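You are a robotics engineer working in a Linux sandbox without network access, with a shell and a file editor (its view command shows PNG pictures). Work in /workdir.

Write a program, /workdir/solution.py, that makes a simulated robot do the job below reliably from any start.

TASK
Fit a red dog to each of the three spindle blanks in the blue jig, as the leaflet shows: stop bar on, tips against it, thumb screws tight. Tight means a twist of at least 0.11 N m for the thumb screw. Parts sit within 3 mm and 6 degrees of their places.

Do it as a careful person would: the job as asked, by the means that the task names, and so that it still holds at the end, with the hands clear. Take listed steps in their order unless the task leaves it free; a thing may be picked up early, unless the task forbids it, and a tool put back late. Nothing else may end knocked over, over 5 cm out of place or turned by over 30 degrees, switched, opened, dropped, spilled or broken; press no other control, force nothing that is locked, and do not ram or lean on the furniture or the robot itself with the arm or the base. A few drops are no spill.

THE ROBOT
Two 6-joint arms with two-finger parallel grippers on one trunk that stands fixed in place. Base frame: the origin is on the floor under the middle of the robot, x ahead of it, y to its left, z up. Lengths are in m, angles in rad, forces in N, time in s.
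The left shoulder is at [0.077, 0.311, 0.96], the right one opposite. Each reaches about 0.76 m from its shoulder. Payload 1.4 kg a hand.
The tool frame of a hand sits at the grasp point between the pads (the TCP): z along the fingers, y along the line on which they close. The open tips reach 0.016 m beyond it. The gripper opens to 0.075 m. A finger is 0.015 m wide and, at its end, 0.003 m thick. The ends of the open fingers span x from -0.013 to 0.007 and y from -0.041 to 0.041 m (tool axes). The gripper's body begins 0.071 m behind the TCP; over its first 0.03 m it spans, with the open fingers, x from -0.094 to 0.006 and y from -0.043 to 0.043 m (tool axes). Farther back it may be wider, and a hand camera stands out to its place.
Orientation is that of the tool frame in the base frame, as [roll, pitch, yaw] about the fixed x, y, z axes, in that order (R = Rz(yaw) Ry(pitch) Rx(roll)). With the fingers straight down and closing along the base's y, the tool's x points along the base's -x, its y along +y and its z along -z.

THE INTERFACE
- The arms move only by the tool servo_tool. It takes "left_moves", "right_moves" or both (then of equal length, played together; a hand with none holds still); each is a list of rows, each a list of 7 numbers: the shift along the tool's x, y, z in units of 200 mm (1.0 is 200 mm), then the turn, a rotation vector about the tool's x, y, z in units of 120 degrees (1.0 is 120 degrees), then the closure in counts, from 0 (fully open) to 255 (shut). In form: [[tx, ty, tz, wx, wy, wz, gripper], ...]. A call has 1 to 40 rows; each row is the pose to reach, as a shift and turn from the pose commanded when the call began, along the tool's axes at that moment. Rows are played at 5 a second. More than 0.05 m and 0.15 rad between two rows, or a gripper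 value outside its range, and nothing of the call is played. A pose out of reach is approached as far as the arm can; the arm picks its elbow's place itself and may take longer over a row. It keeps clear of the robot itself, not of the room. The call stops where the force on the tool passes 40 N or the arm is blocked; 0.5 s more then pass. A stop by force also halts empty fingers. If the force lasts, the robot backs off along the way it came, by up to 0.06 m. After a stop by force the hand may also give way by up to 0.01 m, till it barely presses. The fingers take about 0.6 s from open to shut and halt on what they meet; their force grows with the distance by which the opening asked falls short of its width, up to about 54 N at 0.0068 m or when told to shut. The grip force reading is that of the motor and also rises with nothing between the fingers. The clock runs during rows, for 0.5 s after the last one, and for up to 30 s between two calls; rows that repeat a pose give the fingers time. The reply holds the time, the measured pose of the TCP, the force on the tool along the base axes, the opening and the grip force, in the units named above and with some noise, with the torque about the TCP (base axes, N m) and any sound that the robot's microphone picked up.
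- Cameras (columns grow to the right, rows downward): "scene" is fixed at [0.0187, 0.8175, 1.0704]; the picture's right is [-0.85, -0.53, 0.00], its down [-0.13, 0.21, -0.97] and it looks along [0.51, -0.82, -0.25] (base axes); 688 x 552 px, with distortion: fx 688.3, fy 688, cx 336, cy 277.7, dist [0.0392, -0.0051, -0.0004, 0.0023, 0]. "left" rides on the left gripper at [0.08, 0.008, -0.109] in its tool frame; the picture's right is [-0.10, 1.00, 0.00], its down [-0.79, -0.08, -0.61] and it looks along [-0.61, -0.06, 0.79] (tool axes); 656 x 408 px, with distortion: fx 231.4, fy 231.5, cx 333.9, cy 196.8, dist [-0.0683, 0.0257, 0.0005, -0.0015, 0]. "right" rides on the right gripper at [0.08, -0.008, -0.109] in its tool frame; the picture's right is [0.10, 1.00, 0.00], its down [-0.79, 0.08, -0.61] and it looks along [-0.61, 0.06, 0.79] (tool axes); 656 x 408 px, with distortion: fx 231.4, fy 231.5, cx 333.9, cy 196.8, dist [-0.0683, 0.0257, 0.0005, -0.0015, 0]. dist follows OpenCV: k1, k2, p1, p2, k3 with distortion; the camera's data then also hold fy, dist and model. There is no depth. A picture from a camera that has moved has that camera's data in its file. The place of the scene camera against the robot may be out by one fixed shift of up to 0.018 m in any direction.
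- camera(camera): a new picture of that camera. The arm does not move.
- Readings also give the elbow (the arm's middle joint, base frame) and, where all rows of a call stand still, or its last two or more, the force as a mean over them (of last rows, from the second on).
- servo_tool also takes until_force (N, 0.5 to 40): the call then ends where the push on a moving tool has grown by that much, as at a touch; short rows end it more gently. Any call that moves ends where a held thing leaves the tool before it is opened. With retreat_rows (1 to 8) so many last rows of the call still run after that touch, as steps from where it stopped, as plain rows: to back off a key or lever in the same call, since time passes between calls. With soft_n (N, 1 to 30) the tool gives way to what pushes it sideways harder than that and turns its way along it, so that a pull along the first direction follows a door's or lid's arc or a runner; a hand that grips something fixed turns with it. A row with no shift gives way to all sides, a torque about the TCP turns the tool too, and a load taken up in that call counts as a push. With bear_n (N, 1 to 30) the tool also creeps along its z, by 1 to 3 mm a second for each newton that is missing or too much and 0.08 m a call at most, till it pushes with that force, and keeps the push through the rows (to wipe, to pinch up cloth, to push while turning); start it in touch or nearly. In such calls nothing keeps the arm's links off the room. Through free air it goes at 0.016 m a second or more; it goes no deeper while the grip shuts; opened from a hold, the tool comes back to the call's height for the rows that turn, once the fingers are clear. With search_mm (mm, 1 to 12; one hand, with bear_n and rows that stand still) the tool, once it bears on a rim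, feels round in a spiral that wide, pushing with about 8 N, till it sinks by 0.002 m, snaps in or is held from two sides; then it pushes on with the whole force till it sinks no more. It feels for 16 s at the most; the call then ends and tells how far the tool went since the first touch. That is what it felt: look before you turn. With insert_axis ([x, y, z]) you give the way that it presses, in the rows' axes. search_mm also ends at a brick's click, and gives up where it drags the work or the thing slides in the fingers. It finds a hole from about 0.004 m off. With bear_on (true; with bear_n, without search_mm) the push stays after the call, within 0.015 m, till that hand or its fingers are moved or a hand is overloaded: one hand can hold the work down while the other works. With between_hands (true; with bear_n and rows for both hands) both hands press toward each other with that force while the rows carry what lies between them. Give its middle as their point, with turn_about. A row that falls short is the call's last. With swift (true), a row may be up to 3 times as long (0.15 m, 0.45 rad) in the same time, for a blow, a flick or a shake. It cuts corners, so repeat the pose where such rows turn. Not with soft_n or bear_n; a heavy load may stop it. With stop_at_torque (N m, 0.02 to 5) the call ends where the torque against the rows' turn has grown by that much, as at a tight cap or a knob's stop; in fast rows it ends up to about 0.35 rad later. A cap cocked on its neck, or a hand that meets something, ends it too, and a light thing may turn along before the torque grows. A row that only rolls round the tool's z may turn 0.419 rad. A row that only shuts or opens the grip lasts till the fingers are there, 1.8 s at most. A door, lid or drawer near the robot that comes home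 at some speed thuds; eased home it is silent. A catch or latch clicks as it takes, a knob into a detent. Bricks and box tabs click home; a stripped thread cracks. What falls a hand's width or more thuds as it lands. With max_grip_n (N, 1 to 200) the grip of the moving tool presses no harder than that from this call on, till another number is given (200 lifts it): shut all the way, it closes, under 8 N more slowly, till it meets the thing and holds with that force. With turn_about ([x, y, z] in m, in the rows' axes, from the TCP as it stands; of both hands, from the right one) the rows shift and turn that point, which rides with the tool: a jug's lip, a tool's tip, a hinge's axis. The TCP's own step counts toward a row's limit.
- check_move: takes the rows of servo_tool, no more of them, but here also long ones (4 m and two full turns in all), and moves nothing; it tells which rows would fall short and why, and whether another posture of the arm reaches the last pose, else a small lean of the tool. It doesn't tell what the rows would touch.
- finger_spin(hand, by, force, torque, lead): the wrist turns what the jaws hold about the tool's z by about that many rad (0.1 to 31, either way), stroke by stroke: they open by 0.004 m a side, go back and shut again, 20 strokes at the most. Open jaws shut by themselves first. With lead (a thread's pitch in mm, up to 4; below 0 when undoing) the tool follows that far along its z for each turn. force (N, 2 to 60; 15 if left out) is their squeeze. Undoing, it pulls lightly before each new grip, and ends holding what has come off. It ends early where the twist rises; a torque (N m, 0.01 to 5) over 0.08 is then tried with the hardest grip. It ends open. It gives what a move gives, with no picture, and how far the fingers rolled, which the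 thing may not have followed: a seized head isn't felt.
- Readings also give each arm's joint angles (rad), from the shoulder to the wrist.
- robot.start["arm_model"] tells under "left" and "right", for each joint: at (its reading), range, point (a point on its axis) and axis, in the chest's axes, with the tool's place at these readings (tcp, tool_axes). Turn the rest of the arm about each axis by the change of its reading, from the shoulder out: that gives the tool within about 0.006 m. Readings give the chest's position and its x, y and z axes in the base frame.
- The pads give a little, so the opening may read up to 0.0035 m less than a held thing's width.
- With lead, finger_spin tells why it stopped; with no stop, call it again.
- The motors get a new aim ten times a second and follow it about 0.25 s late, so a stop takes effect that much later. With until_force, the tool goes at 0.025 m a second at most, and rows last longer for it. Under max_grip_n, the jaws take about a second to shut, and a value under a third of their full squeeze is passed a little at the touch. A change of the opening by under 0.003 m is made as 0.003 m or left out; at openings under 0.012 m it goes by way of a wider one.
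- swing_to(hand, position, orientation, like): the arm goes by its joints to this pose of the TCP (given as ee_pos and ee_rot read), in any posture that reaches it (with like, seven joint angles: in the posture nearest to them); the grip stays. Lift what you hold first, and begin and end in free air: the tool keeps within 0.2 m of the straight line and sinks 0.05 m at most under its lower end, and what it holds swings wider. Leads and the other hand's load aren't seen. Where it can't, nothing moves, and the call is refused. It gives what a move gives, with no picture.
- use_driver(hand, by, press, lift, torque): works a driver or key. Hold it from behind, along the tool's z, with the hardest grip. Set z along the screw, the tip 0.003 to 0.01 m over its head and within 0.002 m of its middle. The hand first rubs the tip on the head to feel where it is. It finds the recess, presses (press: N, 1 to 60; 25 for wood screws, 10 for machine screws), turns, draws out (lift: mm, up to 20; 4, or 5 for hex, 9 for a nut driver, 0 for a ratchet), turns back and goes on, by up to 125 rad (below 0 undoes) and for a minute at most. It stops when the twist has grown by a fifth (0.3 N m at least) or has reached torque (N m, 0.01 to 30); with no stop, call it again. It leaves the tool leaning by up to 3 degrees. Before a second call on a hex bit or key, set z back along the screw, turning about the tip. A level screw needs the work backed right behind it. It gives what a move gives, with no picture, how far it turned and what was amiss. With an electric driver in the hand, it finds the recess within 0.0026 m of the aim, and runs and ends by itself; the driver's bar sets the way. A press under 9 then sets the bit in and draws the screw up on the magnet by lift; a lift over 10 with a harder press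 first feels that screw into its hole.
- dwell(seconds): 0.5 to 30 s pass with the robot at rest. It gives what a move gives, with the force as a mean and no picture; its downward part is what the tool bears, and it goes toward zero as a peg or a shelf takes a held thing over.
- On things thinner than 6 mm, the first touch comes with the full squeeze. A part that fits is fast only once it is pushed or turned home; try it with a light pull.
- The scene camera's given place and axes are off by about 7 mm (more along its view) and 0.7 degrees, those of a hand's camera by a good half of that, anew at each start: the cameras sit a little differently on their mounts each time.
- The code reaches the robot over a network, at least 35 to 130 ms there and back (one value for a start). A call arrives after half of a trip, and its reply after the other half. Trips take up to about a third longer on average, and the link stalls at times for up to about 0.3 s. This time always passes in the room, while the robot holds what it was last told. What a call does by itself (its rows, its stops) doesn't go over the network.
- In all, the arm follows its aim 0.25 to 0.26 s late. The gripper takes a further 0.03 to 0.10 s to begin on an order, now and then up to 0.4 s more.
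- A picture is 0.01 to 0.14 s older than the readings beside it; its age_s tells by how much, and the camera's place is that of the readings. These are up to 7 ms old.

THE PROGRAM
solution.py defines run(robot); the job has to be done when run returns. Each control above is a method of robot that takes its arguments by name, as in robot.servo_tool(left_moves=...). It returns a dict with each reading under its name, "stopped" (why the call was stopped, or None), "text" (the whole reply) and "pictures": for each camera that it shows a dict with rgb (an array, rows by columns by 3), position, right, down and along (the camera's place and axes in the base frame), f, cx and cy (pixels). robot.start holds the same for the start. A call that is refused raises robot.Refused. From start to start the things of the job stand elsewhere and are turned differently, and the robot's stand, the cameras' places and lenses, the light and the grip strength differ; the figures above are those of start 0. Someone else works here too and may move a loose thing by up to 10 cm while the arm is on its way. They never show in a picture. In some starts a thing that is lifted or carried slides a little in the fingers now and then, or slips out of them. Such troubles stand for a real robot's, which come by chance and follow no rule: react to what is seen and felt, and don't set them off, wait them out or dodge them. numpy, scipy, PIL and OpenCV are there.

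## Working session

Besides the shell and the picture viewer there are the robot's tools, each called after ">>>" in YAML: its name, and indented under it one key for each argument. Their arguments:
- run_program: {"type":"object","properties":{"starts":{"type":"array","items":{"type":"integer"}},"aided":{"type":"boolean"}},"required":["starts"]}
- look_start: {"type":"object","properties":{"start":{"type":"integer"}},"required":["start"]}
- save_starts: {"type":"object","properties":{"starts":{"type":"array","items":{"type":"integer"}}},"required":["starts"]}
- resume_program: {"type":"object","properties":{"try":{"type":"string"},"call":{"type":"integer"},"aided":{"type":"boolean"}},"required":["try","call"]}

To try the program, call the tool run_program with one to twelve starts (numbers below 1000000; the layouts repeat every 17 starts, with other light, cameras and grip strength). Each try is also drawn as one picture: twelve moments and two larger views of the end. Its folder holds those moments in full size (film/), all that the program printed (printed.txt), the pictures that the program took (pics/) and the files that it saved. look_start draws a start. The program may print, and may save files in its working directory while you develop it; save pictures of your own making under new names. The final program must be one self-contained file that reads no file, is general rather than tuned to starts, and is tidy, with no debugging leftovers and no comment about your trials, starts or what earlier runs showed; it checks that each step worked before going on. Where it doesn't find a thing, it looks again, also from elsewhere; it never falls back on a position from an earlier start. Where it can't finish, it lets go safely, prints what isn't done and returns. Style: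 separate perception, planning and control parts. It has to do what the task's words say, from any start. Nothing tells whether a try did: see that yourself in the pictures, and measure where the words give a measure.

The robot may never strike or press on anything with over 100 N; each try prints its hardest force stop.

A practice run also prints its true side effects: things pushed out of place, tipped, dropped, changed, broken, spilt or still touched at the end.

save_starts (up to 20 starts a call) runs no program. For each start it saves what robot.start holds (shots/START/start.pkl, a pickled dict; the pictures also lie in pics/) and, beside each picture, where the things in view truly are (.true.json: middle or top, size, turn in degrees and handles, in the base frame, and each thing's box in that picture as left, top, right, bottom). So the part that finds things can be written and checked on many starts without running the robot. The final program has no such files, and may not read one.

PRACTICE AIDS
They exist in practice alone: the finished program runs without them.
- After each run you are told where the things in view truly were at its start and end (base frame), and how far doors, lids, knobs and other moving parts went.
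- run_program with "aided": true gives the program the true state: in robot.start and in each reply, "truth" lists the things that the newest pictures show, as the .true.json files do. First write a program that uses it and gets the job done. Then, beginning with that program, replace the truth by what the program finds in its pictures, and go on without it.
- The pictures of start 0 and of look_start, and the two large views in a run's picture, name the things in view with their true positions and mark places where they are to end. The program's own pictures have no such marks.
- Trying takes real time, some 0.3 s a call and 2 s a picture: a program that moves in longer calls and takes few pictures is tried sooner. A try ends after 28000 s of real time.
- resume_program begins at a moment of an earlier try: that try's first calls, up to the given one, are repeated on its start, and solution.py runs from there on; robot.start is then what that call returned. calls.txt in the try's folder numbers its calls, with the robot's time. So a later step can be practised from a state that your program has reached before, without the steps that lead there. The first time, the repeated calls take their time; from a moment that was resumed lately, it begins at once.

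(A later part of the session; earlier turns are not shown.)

```bash
cd /workdir; cat src/00_head.py src/10_geometry.py src/20_models.py
```

```text
"""Fits three carrier dogs to three spindle blanks in the setting jig.

Order of work: stop bar, dogs, blanks, thumb screws. The hand cameras locate every
thing by fitting its outline, and the jig serves as the target that calibrates them.
Lengths are in metres and angles in radians, except in the drawings of the things (mm).
A pose is a 4 x 4 matrix in the base frame; a twist is a rotation vector and a shift.
"""
import contextlib
import copy
import functools
import itertools
from dataclasses import dataclass

import cv2
import numpy as np
from scipy.spatial import ConvexHull, cKDTree
from scipy.spatial.transform import Rotation

MM = 0.001
DEG = np.pi / 180
X, Y, Z = np.eye(3)
SIDES = ('left', 'right')
TABLE_TOP = 0.74
inv = np.linalg.inv
norm = np.linalg.norm


class Setback(Exception):
    """A step did not work out."""
# ======================================================================================
# Geometry and kinematics
# ======================================================================================

def unit(v):
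    v = np.asarray(v, float)
    return v / (norm(v, axis=-1, keepdims=True) + 1e-12)


def across(axis):
    """Two unit vectors square to an axis and to each other."""
    first = unit(np.cross(axis, np.eye(3)[np.argmin(np.abs(axis))]))
    return first, np.cross(unit(axis), first)


def shift(vector):
    """The pose of a shift, or the poses of many."""
    vector = np.asarray(vector, float)
    pose = np.tile(np.eye(4), vector.shape[:-1] + (1, 1))
    pose[..., :3, 3] = vector
    return pose


def turn(axis, angle=1.0):
    """The pose of a turn about an axis through the origin, or the poses of many."""
    vector = np.asarray(angle, float)[..., None] * np.asarray(axis, float)
    pose = np.tile(np.eye(4), vector.shape[:-1] + (1, 1))
    matrices = Rotation.from_rotvec(vector.reshape(-1, 3)).as_matrix()
    pose[..., :3, :3] = matrices.reshape(vector.shape[:-1] + (3, 3))
    return pose


def carry(pose, points):
    return np.asarray(points, float) @ pose[:3, :3].T + pose[:3, 3]


def nudge(pose, twist):
    """Turns a pose about its own origin and shifts it, both along the base axes."""
    moved = turn(twist[:3]) @ pose
    moved[:3, 3] = pose[:3, 3] + twist[3:]
    return moved


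def swivel(pose, point, spin):
    """Turns a pose about a point of the base frame."""
    return shift(point) @ turn(spin) @ shift(-point) @ pose


def twist_between(start, end):
    """The twist that nudges one pose, or many, to others."""
    change = end[..., :3, :3] @ np.swapaxes(start[..., :3, :3], -1, -2)
    spin = Rotation.from_matrix(change.reshape(-1, 3, 3)).as_rotvec().reshape(change.shape[:-1])
    return np.concatenate([spin, end[..., :3, 3] - start[..., :3, 3]], -1)


def angle_between(a, b):
    return np.arccos(np.clip(np.sum(unit(a) * unit(b), axis=-1), -1, 1))


def heading(vector):
    return np.arctan2(vector[..., 1], vector[..., 0])


def grid(*axes):
    return np.stack(np.meshgrid(*axes, indexing='ij'), -1).reshape(-1, len(axes))


FINGERS_DOWN = turn(Y, np.pi)
UPPER_ARM, FOREARM = 0.264, np.hypot(0.245, 0.06)
ELBOW_STRAIGHT = np.pi / 2 - np.arctan2(0.245, 0.06)
WRIST_DROP = 0.074
WRIST_TO_TCP = np.array([-0.044, 0, -0.1663])
JOINT_LOW = np.array([-2.583, -1.535, ELBOW_STRAIGHT, -1.535, 0.035, -2.059])
JOINT_HIGH = np.array([3.019, 2.059, 3.054, 1.535, 3.106, 2.059])
LINK_MASSES = ((1.2, (0, 0, 0.13)), (0.9, (0.12, 0, 0.05)), (0.45, (0, 0, -0.05)),
               (0.4, (0, 0, -0.02)), (0.75, (-0.035, 0, -0.1)))


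def mirror(side):
    return 1 if side == 'left' else -1


class Chain:
    """The kinematics of one arm on a trunk that may stand a little askew."""

    def __init__(self, side, trunk=np.eye(4)):
        self.sign = mirror(side)
        self.base = shift(0.96 * Z) @ trunk @ shift([0.06, 0.3 * self.sign, 0])

    def moved(self, pose):
        chain = copy.copy(self)
        chain.base = pose @ self.base
        return chain

    def links(self, joints):
        """Poses of shoulder, elbow, forearm end, wrist and tool."""
        q = np.moveaxis(np.asarray(joints, float), -1, 0)
        shoulder = self.base @ turn(Z, -self.sign * q[0]) @ shift(0.02 * X) @ turn(Y, q[1])
        elbow = shoulder @ shift(UPPER_ARM * Z) @ turn(Y, q[2] - np.pi / 2)
        forearm = elbow @ shift([0.245, 0, 0.06]) @ turn(Y, q[3] - np.pi / 2)
        wrist = forearm @ shift(-WRIST_DROP * Z) @ turn(X, self.sign * (q[4] - np.pi / 2))
        tool = wrist @ turn(Z, self.sign * q[5]) @ shift(WRIST_TO_TCP) @ FINGERS_DOWN
        return shoulder, elbow, forearm, wrist, tool

    def tool(self, joints):
        return self.links(joints)[-1]

    def joints(self, pose):
        """Joint angles that give a tool pose (or many); not a number where it is out of reach."""
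        hand = inv(self.base) @ pose @ FINGERS_DOWN
        wrist = hand[..., :3, 3] - hand[..., :3, :3] @ WRIST_TO_TCP
        bearing = heading(wrist)
        local = turn(Z, -bearing) @ hand
        swing = np.arcsin(np.clip(-local[..., 1, 2], -1, 1))
        pitch = np.arctan2(local[..., 0, 2], local[..., 2, 2])
        roll = np.arctan2(local[..., 1, 0], local[..., 1, 1])
        out = np.hypot(wrist[..., 0], wrist[..., 1]) - 0.02 + WRIST_DROP * np.sin(pitch)
        up = wrist[..., 2] + WRIST_DROP * np.cos(pitch)
        cosine = (out ** 2 + up ** 2 - UPPER_ARM ** 2 - FOREARM ** 2) / (2 * UPPER_ARM * FOREARM)
        bend = np.arccos(np.where(np.abs(cosine) <= 1, cosine, np.nan))
        lean = np.arctan2(out, up) - np.arctan2(FOREARM * np.sin(bend),
                                                UPPER_ARM + FOREARM * np.cos(bend))
        elbow = bend + ELBOW_STRAIGHT
        return np.stack([-self.sign * bearing, lean, elbow, pitch - lean - elbow + np.pi,
                         self.sign * swing + np.pi / 2, self.sign * roll], -1)

    def jacobian(self, joints):
        """The tool's twist per radian of each joint, a row to a joint."""
        tools = self.tool(np.asarray(joints)[..., None, :] + 1e-5 * np.eye(7, 6))
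        return twist_between(tools[..., 6:, :, :], tools[..., :6, :, :]) / 1e-5

    def weight_torques(self, joints):
        """Roughly the torques that the arm's own weight puts on its joints."""
        links = self.links(np.asarray(joints)[..., None, :] + 1e-4 * np.eye(7, 6))
        energy = sum(9.8 * mass * (link @ (*middle, 1))[..., 2]
                     for link, (mass, middle) in zip(links, LINK_MASSES))
        return (energy[..., 6:] - energy[..., :6]) / 1e-4


def joint_room(joints):
    """How far the joints are from their limits and the elbow is from straight."""
    room = np.minimum(joints - JOINT_LOW, JOINT_HIGH - joints)
    room[..., 2] -= 0.4
    return np.nan_to_num(room.min(-1), nan=-1.0)
# ======================================================================================
# Models of the things
# ======================================================================================

class Shape:
    """A drawing made in mm and kept in m: edges for the cameras, convex solids for clearance.

    An edge point with a radius stands for the flank of a cylinder around that point.
    """

    def __init__(self, step):
        self.step = step
        self.strokes, self.solids, self.corners, self.colours = [], [], [], []

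    def stroke(self, points, directions, radius=0.0):
        number = np.full(len(points), len(self.strokes))
        self.strokes.append((points * MM, np.broadcast_to(directions, points.shape),
                             np.full(len(points), radius * MM), number))

    def line(self, start, end, radius=0.0):
        start, end = np.array(start, float), np.array(end, float)
        count = max(1, round(norm(end - start) / self.step))
        share = (np.arange(count)[:, None] + 0.5) / count
        self.stroke(start + share * (end - start), unit(end - start), radius)

    def chain(self, points, closed=True):
        for k in range(len(points) - (not closed)):
            self.line(points[k], points[(k + 1) % len(points)])

    def arc(self, centre, plane, radius, first=0.0, last=2 * np.pi):
        count = max(8, round((last - first) * radius / self.step))
        angle = first + (np.arange(count)[:, None] + 0.5) * (last - first) / count
        u, v = plane
        self.stroke(centre + radius * (np.cos(angle) * u + np.sin(angle) * v),
                    np.cos(angle) * v - np.sin(angle) * u)

    def solid(self, points, colour=None):
        hull = ConvexHull(np.array(points, float))
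        self.solids.append(np.unique(hull.equations.round(5), axis=0) * [1, 1, 1, MM])
        self.corners.append(hull.points[hull.vertices] * MM)
        self.colours.append(colour)

    def prism(self, outline, offset, foot=True):
        near = np.array(outline, float)
        if foot:
            self.chain(near)
        self.chain(near + offset)
        for corner in near:
            self.line(corner, corner + offset)

    def box(self, x, y, z, foot=False, colour=None):
        outline = [(x[i], y[j], z[0]) for i, j in ((0, 0), (1, 0), (1, 1), (0, 1))]
        self.prism(outline, (z[1] - z[0]) * Z, foot)
        self.solid(grid(x, y, z), colour)

    def cylinder(self, start, end, radius, colour=None):
        u, v = across(np.subtract(end, start))
        angle = np.arange(16)[:, None] * np.pi / 8
        rim = radius * (np.cos(angle) * u + np.sin(angle) * v)
        self.solid(np.r_[start + rim, end + rim], colour)

    def rod(self, start, end, radius, rims=(True, True), colour=None):
        for flank in (radius, -radius):
            self.line(start, end, flank)
        for drawn, centre in zip(rims, (start, end)):
            if drawn:
                self.arc(centre, across(np.subtract(end, start)), radius)
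        self.cylinder(start, end, radius, colour)

    def notched_plate(self, place, thickness, half_length, foot, top, pitch, half_width, depth):
        """An upright plate with three V notches; place maps (along, through, up) to a point."""
        crest = [(-half_length, top)]
        for middle in (-pitch, 0, pitch):
            crest += [(middle - half_width, top), (middle, top - depth), (middle + half_width, top)]
        crest += [(half_length, top)]
        outline = [(-half_length, foot)] + crest + [(half_length, foot)]
        self.prism([place(a, 0, up) for a, up in outline],
                   np.subtract(place(0, thickness, 0), place(0, 0, 0)))
        for k in range(0, 12, 3):
            tooth = crest[max(k - 1, 0):k + 3]
            tooth += [(tooth[0][0], 0), (tooth[-1][0], 0)]
            self.solid([place(a, t, up) for a, up in tooth for t in (0, thickness)])

    def finish(self):
        if self.strokes:
            self.points, self.directions, self.radii, self.numbers = (
                np.concatenate(column) for column in zip(*self.strokes))
        self.spheres = [(c.mean(0), norm(c - c.mean(0), axis=1).max()) for c in self.corners]
        every = np.concatenate(self.corners)
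        self.low, self.high = every.min(0), every.max(0)
        self.middle, self.size = (self.low + self.high) / 2, norm(self.high - self.low) / 2
        return self

    def skin(self, spacing):
        """Points spread over the faces of the solids, and the solid that each lies on."""
        points, owners = [], []
        for number, corners in enumerate(self.corners):
            spread = []
            for a, b, c in corners[ConvexHull(corners).simplices]:
                count = int(max(norm(b - a), norm(c - a), norm(c - b)) / spacing * 2) + 1
                shares = grid(*[np.linspace(0, 1, count + 1)] * 2)
                spread.append(a + shares[shares.sum(1) < 1.001] @ [b - a, c - a])
            spread = np.concatenate(spread)
            kept = np.unique((spread / spacing).round(), axis=0, return_index=True)[1]
            points.append(np.r_[corners, spread[kept]])
            owners.append(np.full(len(points[-1]), number))
        return np.concatenate(points), np.concatenate(owners)

    def edge_points(self, eye, chosen=slice(None)):
        """Where the edges lie for an eye at a point of the shape's frame."""
        points, directions = self.points[chosen], self.directions[chosen]
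        radii = self.radii[chosen, None]
        sight = eye - points
        sight -= directions * np.sum(sight * directions, axis=1, keepdims=True)
        sine = np.clip(np.abs(radii) / (norm(sight, axis=1, keepdims=True) + 1e-9), 0, 1)
        sight = unit(sight)
        return (points + radii * np.sqrt(1 - sine ** 2) * np.cross(directions, sight)
                + np.abs(radii) * sine * sight)

    def hides(self, eye, points, swell):
        """Which points the solids hide from an eye, all in the shape's frame."""
        hidden = np.zeros(len(points), bool)
        rays = points - eye
        lengths = norm(rays, axis=1) + 1e-9
        for planes, (centre, radius) in zip(self.solids, self.spheres):
            along = np.clip(rays @ (centre - eye) / lengths ** 2, 0, 1)
            near = np.nonzero(norm(eye + along[:, None] * rays - centre, axis=1)
                              < radius + abs(swell))[0]
            if len(near):
                slope = rays[near] @ planes[:, :3].T
                slope[slope == 0] = 1e-12
                crossing = (swell - planes[:, :3] @ eye - planes[:, 3]) / slope
                enters = np.where(slope < 0, crossing, 0).max(1)
                leaves = np.where(slope > 0, crossing, 1).min(1)
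                hidden[near] |= np.maximum(enters, 0) < np.minimum(leaves, 1)
        return hidden

    def distances(self, points, limit):
        """Distance of each point from the solids, up to a limit; below zero inside."""
        result = np.full(len(points), limit)
        near = np.nonzero(((points > self.low - limit) & (points < self.high + limit)).all(1))[0]
        if len(near):
            for planes in self.solids:
                outside = (points[near] @ planes[:, :3].T + planes[:, 3]).max(1)
                result[near] = np.minimum(result[near], outside)
        return result


SLOT_X = (55.0, 0.0, -55.0)
SLOT_TOP, PIN_BLOCK_TOP, PIN_TOP, BORE_HEIGHT, BLANK_HEIGHT = 47.0, 44.0, 72.5, 59.1, 58.2
PIN_X, PIN_Y = 27.5, 26.0
BOARD_TOP, DOG_RAIL_TOP, SCREW_RAIL_TOP = 10.0, 46.0, 32.0
RAIL_X = (60.0, 0.0, -60.0)
RACK_Y, RACK_HEIGHT = (-50.0, 0.0, 50.0), 30.0
DOG_TOP, DOG_TAIL, DOG_ON_EDGE = 16.4, 45.0, 78.3 * DEG
HEAD_RADIUS, HEAD_HEIGHT, COLLAR_END, SCREW_LENGTH = 10.9, 11.0, 15.4, 34.6
BLANK_LENGTH, BLANK_COLLAR = 140.0, 115.0
LEVEL = (X, Y)


def draw_jig():
    """Origin on the table under the middle slot; x along the slots, y toward the pins."""
    shape = Shape(2.5)
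    shape.box((-94.4, 94.4), (-127.5, 51.3), (0, 11.6), colour='blue')
    shape.box((-74.9, 74.9), (-11.05, 11.05), (11.6, SLOT_TOP), colour='blue')
    shape.box((-74.9, 74.9), (18.1, 33.7), (11.6, PIN_BLOCK_TOP), colour='blue')
    for x in SLOT_X:
        shape.chain([(x + 3.33 * i, 6.28 * j, SLOT_TOP)
                     for i, j in ((-1, -1), (1, -1), (1, 1), (-1, 1))])
    for x in (-PIN_X, PIN_X):
        shape.rod((x, PIN_Y, PIN_BLOCK_TOP), (x, PIN_Y, PIN_TOP - 1.6), 4, (False, True))
        shape.arc((x, PIN_Y, PIN_TOP), LEVEL, 2.5)
    for face in (-30.1, -92.15):
        shape.notched_plate(lambda a, t, up: (a, face + t, up), 6.25, 71.1, 11.6, 59.7,
                            SLOT_X[0], 6.94, 7.1)
    for x, y in grid((-85.15, 85.15), (-118.25, 42.05)):
        shape.arc((x, y, 14), LEVEL, 4.36)
    return shape.finish()


def draw_dog_board(stocked):
    """Origin on the table under the middle dog; x along the rails."""
    shape = Shape(3)
    for x in RAIL_X if stocked else ():
        shape.rod((x - 5.9, 0, DOG_RAIL_TOP + 12), (x + 5.9, 0, DOG_RAIL_TOP + 12), 12.1, colour='red')
    shape.box((-100, 100), (-105, 105), (0, BOARD_TOP), colour='wood')
    shape.box((-85, 85), (-14, 14), (BOARD_TOP, DOG_RAIL_TOP), colour='wood')
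    shape.box((-85, 85), (-84, -56), (BOARD_TOP, SCREW_RAIL_TOP), colour='wood')
    for x in RAIL_X:
        shape.arc((x, -70, SCREW_RAIL_TOP), LEVEL, 3.4)
    return shape.finish()


def draw_blank_board(stocked):
    """Origin on the table under the middle blank; x along the blanks, toward their collars."""
    shape = Shape(3)
    for y in RACK_Y if stocked else ():
        tip = np.array([-BLANK_LENGTH / 2, y, RACK_HEIGHT])
        shape.rod(tip, tip + BLANK_COLLAR * X, 4, (True, False), 'steel')
        shape.rod(tip + BLANK_COLLAR * X, tip + BLANK_LENGTH * X, 5.8, colour='steel')
    shape.box((-100, 100), (-105, 105), (0, BOARD_TOP), colour='wood')
    for face in (-54, 30):
        shape.notched_plate(lambda a, t, up: (face + t, a, up), 8, 66, BOARD_TOP, 31.4,
                            RACK_Y[2], 6.9, 7.0)
    return shape.finish()


def draw_leaflet():
    """Origin on the table under the middle of the sheet's lower edge; x away from the reader."""
    shape = Shape(6)
    sheet = [(0, -210, 2), (0, 210, 2), (138, 210, 265), (138, -210, 265)]
    shape.chain(sheet)
    shape.solid(sheet + [(4, -210, 0), (4, 210, 0), (190, -210, 0), (190, 210, 0)], 'white')
    return shape.finish()


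def draw_bar():
    """Origin in the middle; y along the bar, z along its holes."""
    shape = Shape(2)
    shape.box((-8, 8), (-70, 70), (-11, 11), foot=True, colour='yellow')
    for y, z in grid((-PIN_X, PIN_X), (-11, 11)):
        shape.arc((0, y, z), LEVEL, 4.27)
    return shape.finish()


def draw_dog():
    """Origin in the bore; x along the bore, z toward the threaded hole."""
    shape = Shape(1)
    half, radius, boss, tail = 5.9, 12.1, 7.05, 3.0
    upper, lower = np.arccos(boss / radius), np.arccos(tail / radius)
    for x in (-half, half):
        shape.arc((x, 0, 0), (Y, Z), radius, -lower, upper)
        shape.arc((x, 0, 0), (Y, Z), radius, np.pi - upper, np.pi + lower)
        shape.arc((x, 0, 0), (Y, Z), 4.3)
        for sign in (-1, 1):
            shape.line((x, sign * boss, radius * np.sin(upper)), (x, sign * boss, DOG_TOP))
            shape.line((x, sign * tail, -radius * np.sin(lower)), (x, sign * tail, -DOG_TAIL))
    shape.rod((-half, 0, 0), (half, 0, 0), radius, (False, False), 'red')
    for width, z in ((boss, DOG_TOP), (tail, -DOG_TAIL)):
        shape.chain([(i * half, j * width, z) for i, j in ((-1, -1), (1, -1), (1, 1), (-1, 1))])
        shape.solid(grid((-half, half), (-width, width), (0, z)), 'red')
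    shape.arc((0, 0, DOG_TOP), LEVEL, 2.8)
    return shape.finish()


def draw_blank():
    """Origin in the middle; z from the tip toward the collar."""
    shape = Shape(1.5)
    half = BLANK_LENGTH / 2
    shape.rod((1 - half) * Z, (BLANK_COLLAR - half) * Z, 4, (True, False), 'steel')
    shape.rod((BLANK_COLLAR - half) * Z, (half - 1.4) * Z, 5.8, colour='steel')
    for end, chamfer, radius in ((-half, -1, 3), (half, 1.4, 4.4)):
        shape.arc(end * Z, LEVEL, radius)
        shape.cylinder((end - chamfer) * Z, end * Z, radius, 'steel')
    return shape.finish()


def draw_screw():
    """Origin in the middle of the head; z from the tip toward the head."""
    shape = Shape(1)
    top = HEAD_HEIGHT / 2
    shape.rod(top * Z, -top * Z, HEAD_RADIUS, colour='yellow')
    shape.rod(-top * Z, (top - COLLAR_END) * Z, 5.2, (False, True), 'yellow')
    shape.rod((top - COLLAR_END) * Z, (top - SCREW_LENGTH) * Z, 2.5, (False, True), 'steel')
    return shape.finish()


def draw_furniture():
    """The table, the robot's own stand and the cabinet to its right, in the base frame."""
    shape = Shape(10)
    shape.solid(grid((150, 1200), (-900, 900), (600, TABLE_TOP / MM)))
    shape.solid(grid((-200, 150), (-450, 450), (600, 930)))
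    shape.solid(grid((430, 1200), (-1200, -560), (600, 1100)))
    return shape.finish()


def draw_unknown():
    """Where things may stand before the table has been surveyed, in the base frame."""
    shape = Shape(10)
    shape.solid(grid((150, 1200), (-900, 900), (600, 785)))
    shape.solid([(x, y, z) for x, z in ((680, 740), (800, 1010), (1200, 740), (1200, 1010))
                 for y in (-900, 900)])
    return shape.finish()


# Rows of z, back edge x, inner face y and outer face y, measured from the pad.
FINGER_PROFILE = np.array([(16, -3, 0, 3.2), (4, -16.7, 0.4, 5.2), (-8, -26.9, 0.9, 6.9),
                           (-30, -45.4, 2, 15.4), (-48, -62, 2.8, 22.6), (-66, -94, 3.7, 25)])


def draw_finger(sign):
    """One finger in the tool frame, with the gripper shut."""
    shape = Shape(1.2)
    z, back, inner, outer = FINGER_PROFILE.T
    front = 6.8 + (16 - z) * 0.01
    shape.chain(np.c_[front, sign * outer, z][:5], closed=False)
    shape.chain(np.c_[back, sign * (inner - 0.2), z][:4], closed=False)
    shape.chain(np.c_[front, sign * (inner - 0.2), z][1:], closed=False)
    shape.line((front[0], sign * 0.7, z[0]), (front[0], sign * 2.7, z[0]))
    shape.line((front[0] - 1, 0, z[0]), (back[0], 0, z[0]))
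    rings = [[(front[k], sign * inner[k], z[k]), (front[k], sign * outer[k], z[k]),
              (back[k], sign * inner[k], z[k]), (back[k], sign * max(3, 0.6 * outer[k]), z[k])]
             for k in range(len(z))]
    for upper, lower in zip(rings, rings[1:]):
        shape.solid(upper + lower)
    return shape.finish()


def draw_hand():
    """The gripper's body and the wrist, in the tool frame."""
    shape = Shape(5)
    shape.solid(grid((-94, 7), (-50, 50), (-101, -64)))
    shape.cylinder((-44, 0, -101), (-44, 0, -200), 38)
    return shape.finish()


def draw_camera():
    """The hand camera and its stalk, in the tool frame."""
    shape = Shape(5)
    shape.solid(carry(turn(Y, -37.6 * DEG), grid((-15, 15), (-23, 23), (-28, 2))) + (80, 0, -109))
    shape.cylinder((85, 0, -118), (-10, 0, -125), 9)
    return shape.finish()


def draw_link(*points):
    shape = Shape(10)
    for start, end in zip(points, points[1:]):
        shape.cylinder(start, end, 42)
    return shape.finish()


SHAPES = {'jig': draw_jig(), 'dog board': draw_dog_board(False),
          'full dog board': draw_dog_board(True), 'blank board': draw_blank_board(False),
          'full blank board': draw_blank_board(True),
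          'leaflet': draw_leaflet(), 'bar': draw_bar(), 'dog': draw_dog(), 'blank': draw_blank(),
          'screw': draw_screw(), 'furniture': draw_furniture(), 'hand': draw_hand(),
          'camera': draw_camera(), 'finger+': draw_finger(1), 'finger-': draw_finger(-1),
          'unknown': draw_unknown(), 'upper arm': draw_link((0, 0, 0), (0, 0, 290)),
          'forearm': draw_link((-30, 0, 0), (50, 0, 60), (280, 0, 60)),
          'wrist': draw_link((0, 0, 20), (0, 0, -100))}
SKINS = {kind: SHAPES[kind].skin(spacing * MM) for kind, spacing in (
    ('bar', 4), ('dog', 3), ('blank', 3), ('screw', 2.5), ('finger+', 4), ('finger-', 4),
    ('hand', 12), ('camera', 8), ('jig', 12), ('dog board', 12), ('blank board', 12),
    ('full dog board', 12), ('full blank board', 12),
    ('leaflet', 30), ('upper arm', 40), ('forearm', 30), ('wrist', 20))}


@dataclass(eq=False)
class Thing:
    kind: str
    pose: np.ndarray
    seated: bool = False

    @property
    def shape(self):
        return SHAPES[self.kind]

    @property
    def middle(self):
        return carry(self.pose, self.shape.middle)

    def at(self, pose):
        return Thing(self.kind, pose)


def hand_things(pose, gap):
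    """Fingers, body and camera of a hand at a tool pose."""
    return [Thing('finger+', pose @ shift(gap / 2 * Y)), Thing('finger-', pose @ shift(-gap / 2 * Y)),
            Thing('hand', pose), Thing('camera', pose)]


def arm_things(chain, joints, gap):
    *links, _, tool = chain.links(joints)
    return hand_things(tool, gap) + [Thing(kind, pose) for kind, pose
                                     in zip(('upper arm', 'forearm', 'wrist'), links)]


FURNITURE = Thing('furniture', np.eye(4))


def skin_of(things):
    return np.concatenate([carry(thing.pose, SKINS[thing.kind][0]) for thing in things])


def distances(points, things, limit):
    """The distance of each point from the nearest of some things, up to a limit."""
    low, high = points.min(0) - limit, points.max(0) + limit
    least = np.full(len(points), limit)
    for thing in things:
        middle = thing.middle
        if norm(middle - np.clip(middle, low, high)) < thing.shape.size:
            least = np.minimum(least, thing.shape.distances(carry(inv(thing.pose), points), limit))
    return least
```

```bash
cd /workdir; cat src/30_vision.py src/35_calibration.py
```

```text
# ======================================================================================
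# Perception: pictures and outlines
# ======================================================================================

def stiffness(turns, shifts):
    """The weight matrix of a belief in a pose, from its standard deviations."""
    return np.diag(1 / np.r_[np.broadcast_to(turns, 3), np.broadcast_to(shifts, 3)] ** 2)


FREE = stiffness(20 * DEG, 15 * MM)
RESTING = stiffness(np.array([0.3, 0.3, 20]) * DEG, np.array([15, 15, 0.5]) * MM)
FIXED = stiffness(0.001 * DEG, 0.001 * MM)
EDGE_NOISE = 1.0
SECTORS = 8


def colour_masks(image):
    red, green, blue = np.moveaxis(cv2.GaussianBlur(image, (0, 0), 0.7) + 2, -1, 0)
    top = np.maximum(np.maximum(red, green), blue)
    low = np.minimum(np.minimum(red, green), blue)
    yellow = (np.minimum(red, green) - blue > 0.45 * top) & (red > 0.95 * green) & (top > 25)
    scarlet = (red > 1.75 * green) & (red > 1.75 * blue) & (top > 25)
    grey = top - low < 0.25 * top
    return {'yellow': yellow, 'red': scarlet,
            'blue': (blue > 1.45 * red) & (blue > 1.12 * green) & (top > 25),
            'wood': (red > 1.08 * green) & (red > 1.3 * blue) & (top > 25) & ~yellow & ~scarlet,
            'white': grey & (top > 70), 'steel': (top - low < 0.18 * top) & (top > 45)}


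class Shot:
    """One picture of a hand camera, with the belief in where that camera was."""

    def __init__(self, picture, side, readings, gap, bystanders):
        self.side, self.readings, self.gap, self.bystanders = side, readings, gap, bystanders
        self.rgb = np.asarray(picture['rgb'], np.uint8)
        self.lens = np.array([[picture['f'], 0, picture['cx']],
                              [0, picture.get('fy', picture['f']), picture['cy']], [0, 0, 1.0]])
        self.distortion = np.array(picture.get('dist', np.zeros(5)), float)
        self.pose, self.weight = np.eye(4), FIXED
        self.covered = np.zeros(self.rgb.shape[:2], bool)
        self.cache = {}

    @property
    def eye(self):
        return self.pose[:3, 3]

    def cached(self, key, make):
        if key not in self.cache:
            self.cache[key] = make()
        return self.cache[key]

    @property
    def image(self):
        return self.cached('image', lambda: self.rgb.astype(np.float32))

    def colour(self, name):
        return self.cached('colours', lambda: colour_masks(self.image))[name]

    def pixels(self, points, pose=None):
        """Pixels of base frame points; far outside the picture for those behind the lens."""
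        pose = self.pose if pose is None else pose
        local = (points - pose[:3, 3]) @ pose[:3, :3]
        depth = np.maximum(local[..., 2], 1e-3)
        x, y = np.clip(local[..., 0] / depth, -2.5, 2.5), np.clip(local[..., 1] / depth, -2.5, 2.5)
        k1, k2, p1, p2, k3 = self.distortion
        r2 = x * x + y * y
        gain = 1 + r2 * (k1 + r2 * (k2 + r2 * k3))
        bent = np.stack([x * gain + 2 * p1 * x * y + p2 * (r2 + 2 * x * x),
                         y * gain + p1 * (r2 + 2 * y * y) + 2 * p2 * x * y], -1)
        return np.where(local[..., 2:] > 0.015, bent * np.diag(self.lens)[:2] + self.lens[:2, 2], -1e4)

    def ray(self, pixel):
        flat = cv2.undistortPoints(np.array([[pixel]], float), self.lens, self.distortion).ravel()
        return unit(self.pose[:3, :3] @ np.r_[flat, 1])

    def cells(self, pixels):
        """Row and column of each pixel, and whether it is in the open part of the picture."""
        height, width = self.covered.shape
        column = np.clip(np.rint(pixels[..., 0]), 0, width - 1).astype(int)
        row = np.clip(np.rint(pixels[..., 1]), 0, height - 1).astype(int)
        inside = (column > 2) & (column < width - 3) & (row > 2) & (row < height - 3)
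        return row, column, inside & ~self.covered[row, column]

    def silhouette(self, things, swell):
        """The pixels that some things take up, widened by a number of pixels."""
        mask = np.zeros(self.covered.shape, np.uint8)
        for thing in things:
            points, owners = SKINS[thing.kind]
            pixels = self.pixels(carry(thing.pose, points))
            for owner in range(owners.max() + 1):
                part = pixels[(owners == owner) & (np.abs(pixels).max(1) < 900)]
                if len(part) > 2:
                    cv2.fillConvexPoly(mask, cv2.convexHull(part.round().astype(np.int32)), 1)
        disc = cv2.getStructuringElement(cv2.MORPH_ELLIPSE, (2 * swell + 1,) * 2)
        return cv2.dilate(mask, disc) > 0

    def edge_maps(self, slack):
        """For each sector of directions: is there an edge that way within some pixels?"""
        def make():
            smooth = cv2.GaussianBlur(self.image, (0, 0), 0.8)
            du, dv = cv2.Sobel(smooth, -1, 1, 0) / 8, cv2.Sobel(smooth, -1, 0, 1) / 8
            angles = np.arange(SECTORS) * np.pi / SECTORS
            slopes = [norm(du * np.float32(np.cos(a)) + dv * np.float32(np.sin(a)), axis=2)
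                      for a in angles]
            disc = cv2.getStructuringElement(cv2.MORPH_ELLIPSE, (2 * slack + 1,) * 2)
            maps = []
            for k, slope in enumerate(slopes):
                sharp = np.maximum(slope - slopes[k - SECTORS // 2] - 0.5, 0)
                maps.append(cv2.GaussianBlur(cv2.dilate(sharp / (sharp + 4), disc), (0, 0),
                                             0.5 + slack / 2))
            return (255 * np.array(maps)).astype(np.uint8)
        return self.cached(slack, make)

    def find_edges(self, pixels, normals, reach, shiny):
        """The offset along each normal to the likeliest edge, and that edge's clarity.

        shiny is 1 or -1 where a steel rod lies that way along the normal. Its highlights pass
        for edges, so only hue counts in a wide search and wherever it gets brighter inward.
        """
        steps = np.arange(-reach - 1.5, reach + 1.51, 0.5)
        tangents = normals @ [[0, -1], [1, 0]]
        profile = 0
        for aside in (-1, 0, 1):
            spots = (pixels + aside * tangents)[:, None] + steps[:, None] * normals[:, None]
            profile = profile + cv2.remap(self.image, spots.astype(np.float32), None,
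                                          cv2.INTER_CUBIC, borderMode=cv2.BORDER_REPLICATE) / 3
        change = profile[:, 3:] - profile[:, :-3]
        brighter = change.mean(2, keepdims=True)
        glare = brighter * shiny[:, None, None] > 0 if reach < 3 else shiny.any()
        change = np.where(glare, 1.8 * change - 1.75 * brighter, change)
        slope = norm(change, axis=2) / 1.5
        middles = (steps[4:-1] + steps[1:-4]) / 2
        before, here, after = slope[:, :-2], slope[:, 1:-1], slope[:, 2:]
        offsets = middles + 0.25 * (before - after) / np.minimum(before - 2 * here + after, -1e-6)
        merit = ((here >= before) & (here > after) & (here > 2)) * here / (here + 12)
        merit = merit * np.exp(-0.5 * (middles / (0.8 * reach)) ** 2)
        best = np.arange(len(pixels)), merit.argmax(1)
        found = merit[best] > 0
        return np.where(found, offsets[best], 0), found * here[best] ** 2 / (here[best] ** 2 + 64)


def unhidden(eye, points, things, owner=None):
    """Which points, of an owner or of none, can be seen from an eye past some things."""
    seen = np.ones(len(points), bool)
    for thing in ([owner] if owner else []) + things:
        rays = points[seen] - eye
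        to_middle = thing.middle - eye
        along = np.clip(rays @ to_middle / (np.sum(rays ** 2, axis=1) + 1e-12), 0, 1)
        if (norm(along[:, None] * rays - to_middle, axis=1) < thing.shape.size).any():
            back = inv(thing.pose)
            swell = 0.7 * MM if 'finger' in thing.kind and thing is not owner else -0.15 * MM
            seen[seen] = ~thing.shape.hides(carry(back, eye), carry(back, points[seen]), swell)
    return seen


def outline(shot, view, thing, blockers, crop=True):
    """A thing's visible edge points from a camera pose, with their pixels, normals and numbers."""
    eye = view[:3, 3]
    points = carry(thing.pose, thing.shape.edge_points(carry(inv(thing.pose), eye)))
    pixels = shot.pixels(points, view)
    chosen = np.nonzero(shot.cells(pixels)[2] if crop else pixels[:, 0] > -1e3)[0]
    chosen = chosen[unhidden(eye, points[chosen], blockers, thing)]
    ahead = points[chosen] + 1e-4 * thing.shape.directions[chosen] @ thing.pose[:3, :3].T
    normals = unit(shot.pixels(ahead, view) - pixels[chosen]) @ [[0, 1], [-1, 0]]
    return points[chosen], pixels[chosen], normals, chosen


def uncrowded(pixels, normals, strokes):
    """Which edge points have no other edge running close beside them."""
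    clear = np.ones(len(pixels), bool)
    if len(pixels):
        pairs = cKDTree(pixels).query_pairs(4.0, output_type='ndarray')
        a, b = np.r_[pairs, pairs[:, ::-1]].T
        step = pixels[b] - pixels[a]
        beside = np.abs(np.sum(step * normals[a], axis=1))
        parallel = np.abs(np.sum(normals[a] * normals[b], axis=1)) > 0.8
        clear[a[(strokes[a] != strokes[b]) & parallel & (beside > 0.3) & (beside < 2.2)
                & (np.sum(step ** 2, axis=1) - beside ** 2 < 4)]] = False
    return clear


@dataclass
class Fit:
    """Poses and weights of the shots and then the things, and how well each thing matched."""
    poses: list
    weights: list
    match: np.ndarray
    support: np.ndarray


def align(shots, things, weights, scenery=(), reaches=(5, 3, 2, 2), shot_weights=None):
    """Moves the cameras and the things, against the weights of their present poses, until the
    things' outlines lie on the edges in the pictures. The scenery only blocks the view."""
    beliefs = [body.pose for body in list(shots) + list(things)]
    poses = list(beliefs)
    size = 6 * len(poses)
    prior = np.zeros((size, size))
    for k, weight in enumerate(list(shot_weights or [s.weight for s in shots]) + list(weights)):
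        prior[6 * k:6 * k + 6, 6 * k:6 * k + 6] = weight
    for reach in reaches:
        placed = [thing.at(pose) for thing, pose in zip(things, poses[len(shots):])]
        blocks = []
        for (s, shot), (t, thing) in itertools.product(enumerate(shots), enumerate(placed)):
            blockers = placed[:t] + placed[t + 1:] + list(scenery) + shot.bystanders
            points, pixels, normals, chosen = outline(shot, poses[s], thing, blockers)
            if reach < 3:
                kept = uncrowded(pixels, normals, thing.shape.numbers[chosen])
                points, pixels, normals, chosen = points[kept], pixels[kept], normals[kept], chosen[kept]
            shiny = -np.sign(thing.shape.radii[chosen]) * (thing.kind == 'blank')
            if len(points) < 3:
                continue
            slope = np.stack([np.sum((shot.pixels(points + 1e-5 * axis, poses[s]) - pixels)
                                     * normals, axis=1) / 1e-5 for axis in (X, Y, Z)], 1)
            effect = np.c_[-np.cross(points - poses[s][:3, 3], slope), -slope,
                           np.cross(points - thing.pose[:3, 3], slope), slope]
            first = 6 * (len(shots) + t)
            blocks.append((t, np.r_[6 * s:6 * s + 6, first:first + 6], effect,
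                           *shot.find_edges(pixels, normals, reach, shiny)))
        pull = prior @ np.concatenate([twist_between(*pair) for pair in zip(poses, beliefs)])
        step = np.zeros(size)
        for width in reach / np.array([1, 2, 3, 4]):
            total, push = prior.copy(), pull.copy()
            for _, columns, effect, offsets, clarity in blocks:
                trust = clarity / (1 + ((offsets - effect @ step[columns]) / width) ** 2) ** 2
                weighted = effect.T * trust / EDGE_NOISE ** 2
                total[np.ix_(columns, columns)] += weighted @ effect
                push[columns] += weighted @ offsets
            step = np.linalg.solve(total, push)
        poses = [nudge(pose, twist) for pose, twist in zip(poses, step.reshape(-1, 6))]
    hits, support = np.zeros(len(things)), np.zeros(len(things))
    for t, columns, effect, offsets, clarity in blocks:
        hits[t] += np.sum((np.abs(offsets - effect @ step[columns]) < 0.8) & (clarity > 0.1))
        support[t] += len(offsets)
    spread = inv(total)
    return Fit(poses, [inv(spread[k:k + 6, k:k + 6]) for k in range(0, size, 6)],
               hits / np.maximum(support, 1), support)


def painted_points(shot, thing, blockers):
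    """Visible points of a thing's coloured faces, by colour."""
    points, owners = SKINS[thing.kind]
    points = carry(thing.pose, points)
    colours = np.array(thing.shape.colours)[owners]
    seen = unhidden(shot.eye, points, blockers, thing)
    return {name: points[seen & (colours == name)] for name in set(thing.shape.colours) - {None}}


def colour_match(shots, thing, scenery):
    """For each of a thing's colours, the share of its visible surface that has that colour."""
    counts = {}
    for shot in shots:
        for name, points in painted_points(shot, thing, scenery + shot.bystanders).items():
            row, column, inside = shot.cells(shot.pixels(points))
            near = cv2.dilate(shot.colour(name).astype(np.uint8), np.ones((3, 3)))
            counts[name] = counts.get(name, 0) + np.array([near[row, column][inside].sum(), inside.sum()])
    return {name: (hits + 1) / (count + 3) for name, (hits, count) in counts.items()}


def rate_guesses(shots, thing, offsets, scenery, slack):
    """How well a thing matches the pictures when it is shifted by each of some offsets."""
    edge_sum, edge_count, colour_sum, colour_count = np.zeros((4, len(offsets)))
    for shot in shots:
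        blockers = scenery + shot.bystanders
        points, _, normals, _ = outline(shot, shot.pose, thing, blockers, crop=False)
        thin = slice(None, None, len(points) // 150 + 1)
        sector = np.rint(heading(normals[thin]) / np.pi * SECTORS).astype(int) % SECTORS
        row, column, inside = shot.cells(shot.pixels(points[thin] + offsets[:, None]))
        edge_sum += np.sum(shot.edge_maps(slack)[sector, row, column] * inside, axis=1) / 255
        edge_count += inside.sum(1)
        for name, points in painted_points(shot, thing, blockers).items():
            thin = slice(None, None, len(points) // 80 + 1)
            row, column, inside = shot.cells(shot.pixels(points[thin] + offsets[:, None]))
            colour_sum += np.sum(shot.colour(name)[row, column] & inside, axis=1)
            colour_count += inside.sum(1)
    return edge_sum / (edge_count + 15) + 0.6 * colour_sum / (colour_count + 8)
# ======================================================================================
# Perception: where the hands and their cameras truly are
# ======================================================================================

def picture_pose(picture):
    """The camera pose that the motors' readings give."""
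    axes = np.array([picture['right'], picture['down'], picture['along']], float).T
    pose = shift(picture['position'])
    pose[:3, :3] = Rotation.from_matrix(axes).as_matrix()
    return pose


def read_pose(reply, side):
    pose = shift(reply[side + '_ee_pos'])
    pose[:3, :3] = Rotation.from_euler('xyz', reply[side + '_ee_rot']).as_matrix()
    return pose


ROUGH_CAMERA = stiffness(3 * DEG, 12 * MM)
CAMERA_SCATTER = stiffness(0.3 * DEG, 1.2 * MM)
USUAL_TORQUES = np.array([0, 9, 5, 0, 0, 0])
USUAL_SAG = np.array([0, 1, 0.3, 7, 7, 1]) / 1000
SAG_SPREAD = np.array([0.1, 1, 2, 6, 10, 10]) / 1000
TRUNK_SPREAD = np.array([0.5 * DEG, 0.8 * DEG, 3 * MM])


class Calibration:
    """How one arm's true joints differ from its readings, and the true seat of its camera."""

    def __init__(self, side, given_mount):
        self.side, self.given_mount = side, given_mount
        self.ideal = self.chain = Chain(side)
        self.mount = self.finger_mount = given_mount
        self.mount_weight = stiffness(0.5 * DEG, 6 * MM)
        self.offsets, self.sag = np.zeros(6), USUAL_SAG
        self.sightings = []

    def errors(self, joints):
        """What has to be added to the readings in a posture, or in many."""
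        return self.offsets + self.sag * (self.ideal.weight_torques(joints) - USUAL_TORQUES)

    def place(self, shot):
        """Sets a shot's camera pose by the arm's readings, and marks what the hand covers."""
        tool = self.chain.tool(shot.readings + self.errors(shot.readings))
        shot.pose = tool @ self.mount
        shot.weight = CAMERA_SCATTER if len(self.sightings) > 2 else ROUGH_CAMERA
        shot.covered = shot.silhouette(
            hand_things(shot.pose @ inv(self.finger_mount), shot.gap)[:3], 2)

    def fit_mount(self, shots):
        """Finds the camera's seat from the edges of the fingers; tells how well they matched."""
        best = None
        for offset in grid((-5, 0, 5), (-5, 0, 5), (-8, 0, 8)) * MM:
            mount, weight, match = self.given_mount @ shift(offset), self.mount_weight, 0
            for shot in shots:
                shot.pose, shot.covered = mount, np.zeros_like(shot.covered)
                fingers = hand_things(np.eye(4), shot.gap)[:2]
                fit = align([shot], fingers, [FIXED] * 2, shot_weights=[weight])
                mount, weight, match = fit.poses[0], fit.weights[0], match + fit.match.mean()
            if best is None or match > best[0]:
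                best = match, mount, weight
        match, self.finger_mount, self.mount_weight = best
        self.mount = self.finger_mount
        return match / len(shots)


@dataclass
class Sighting:
    """A thing that lies on the table as a camera saw it, and the weight of that view."""
    readings: np.ndarray
    mark: Thing
    seen: np.ndarray
    weight: np.ndarray


def root(*weights):
    """What scales a twist to standard deviations, under several independent errors."""
    return np.linalg.cholesky(inv(sum(inv(weight) for weight in weights))).T


def calibrate(calibrations):
    """Fits trunk, sag, joint offsets, camera seats and the sighted things to all sightings."""
    marks = list({id(s.mark): s.mark for c in calibrations for s in c.sightings}.values())
    starts = [mark.pose for mark in marks]
    roots = [np.array([root(s.weight, CAMERA_SCATTER) for s in c.sightings]) for c in calibrations]
    seats = [inv(root(c.mount_weight, stiffness(0.1 * DEG, 0.3 * MM))) for c in calibrations]

    def adopt(values):
        trunk, sag, arms, places = np.split(values, [3, 9, 33])
        roll, pitch, rise = trunk * TRUNK_SPREAD
        for c, own, seat in zip(calibrations, arms.reshape(2, 12), seats):
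            c.chain = Chain(c.side, shift(rise * Z) @ turn([roll, pitch, 0]))
            c.sag, c.offsets = USUAL_SAG + sag * SAG_SPREAD, own[:6] * 2.5 * DEG
            c.mount = nudge(c.finger_mount, seat @ own[6:])
        for mark, start, (yaw, x, y) in zip(marks, starts, 0.1 * places.reshape(-1, 3)):
            mark.pose = nudge(start, np.r_[0, 0, yaw, x, y, 0])

    def residuals(values):
        adopt(values)
        rows = [values]
        for c, own_roots in zip(calibrations, roots):
            if c.sightings:
                readings = np.array([s.readings for s in c.sightings])
                views = c.chain.tool(readings + c.errors(readings)) @ c.mount
                seen = np.array([s.mark.pose @ inv(s.seen) for s in c.sightings])
                rows.append((own_roots @ twist_between(seen, views)[..., None]).ravel())
        return np.concatenate(rows)

    values = np.zeros(33 + 3 * len(marks))
    for k in range(10):
        misfit = residuals(values)
        if k % 4 == 0:
            slopes = np.array([residuals(values + 1e-4 * e) - misfit for e in np.eye(len(values))]) / 1e-4
        trust = 1 / np.hypot(1, misfit / 2 * (k > 1))
        values = values - np.linalg.solve(slopes * trust @ slopes.T, slopes * trust @ misfit)
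    adopt(values)
```

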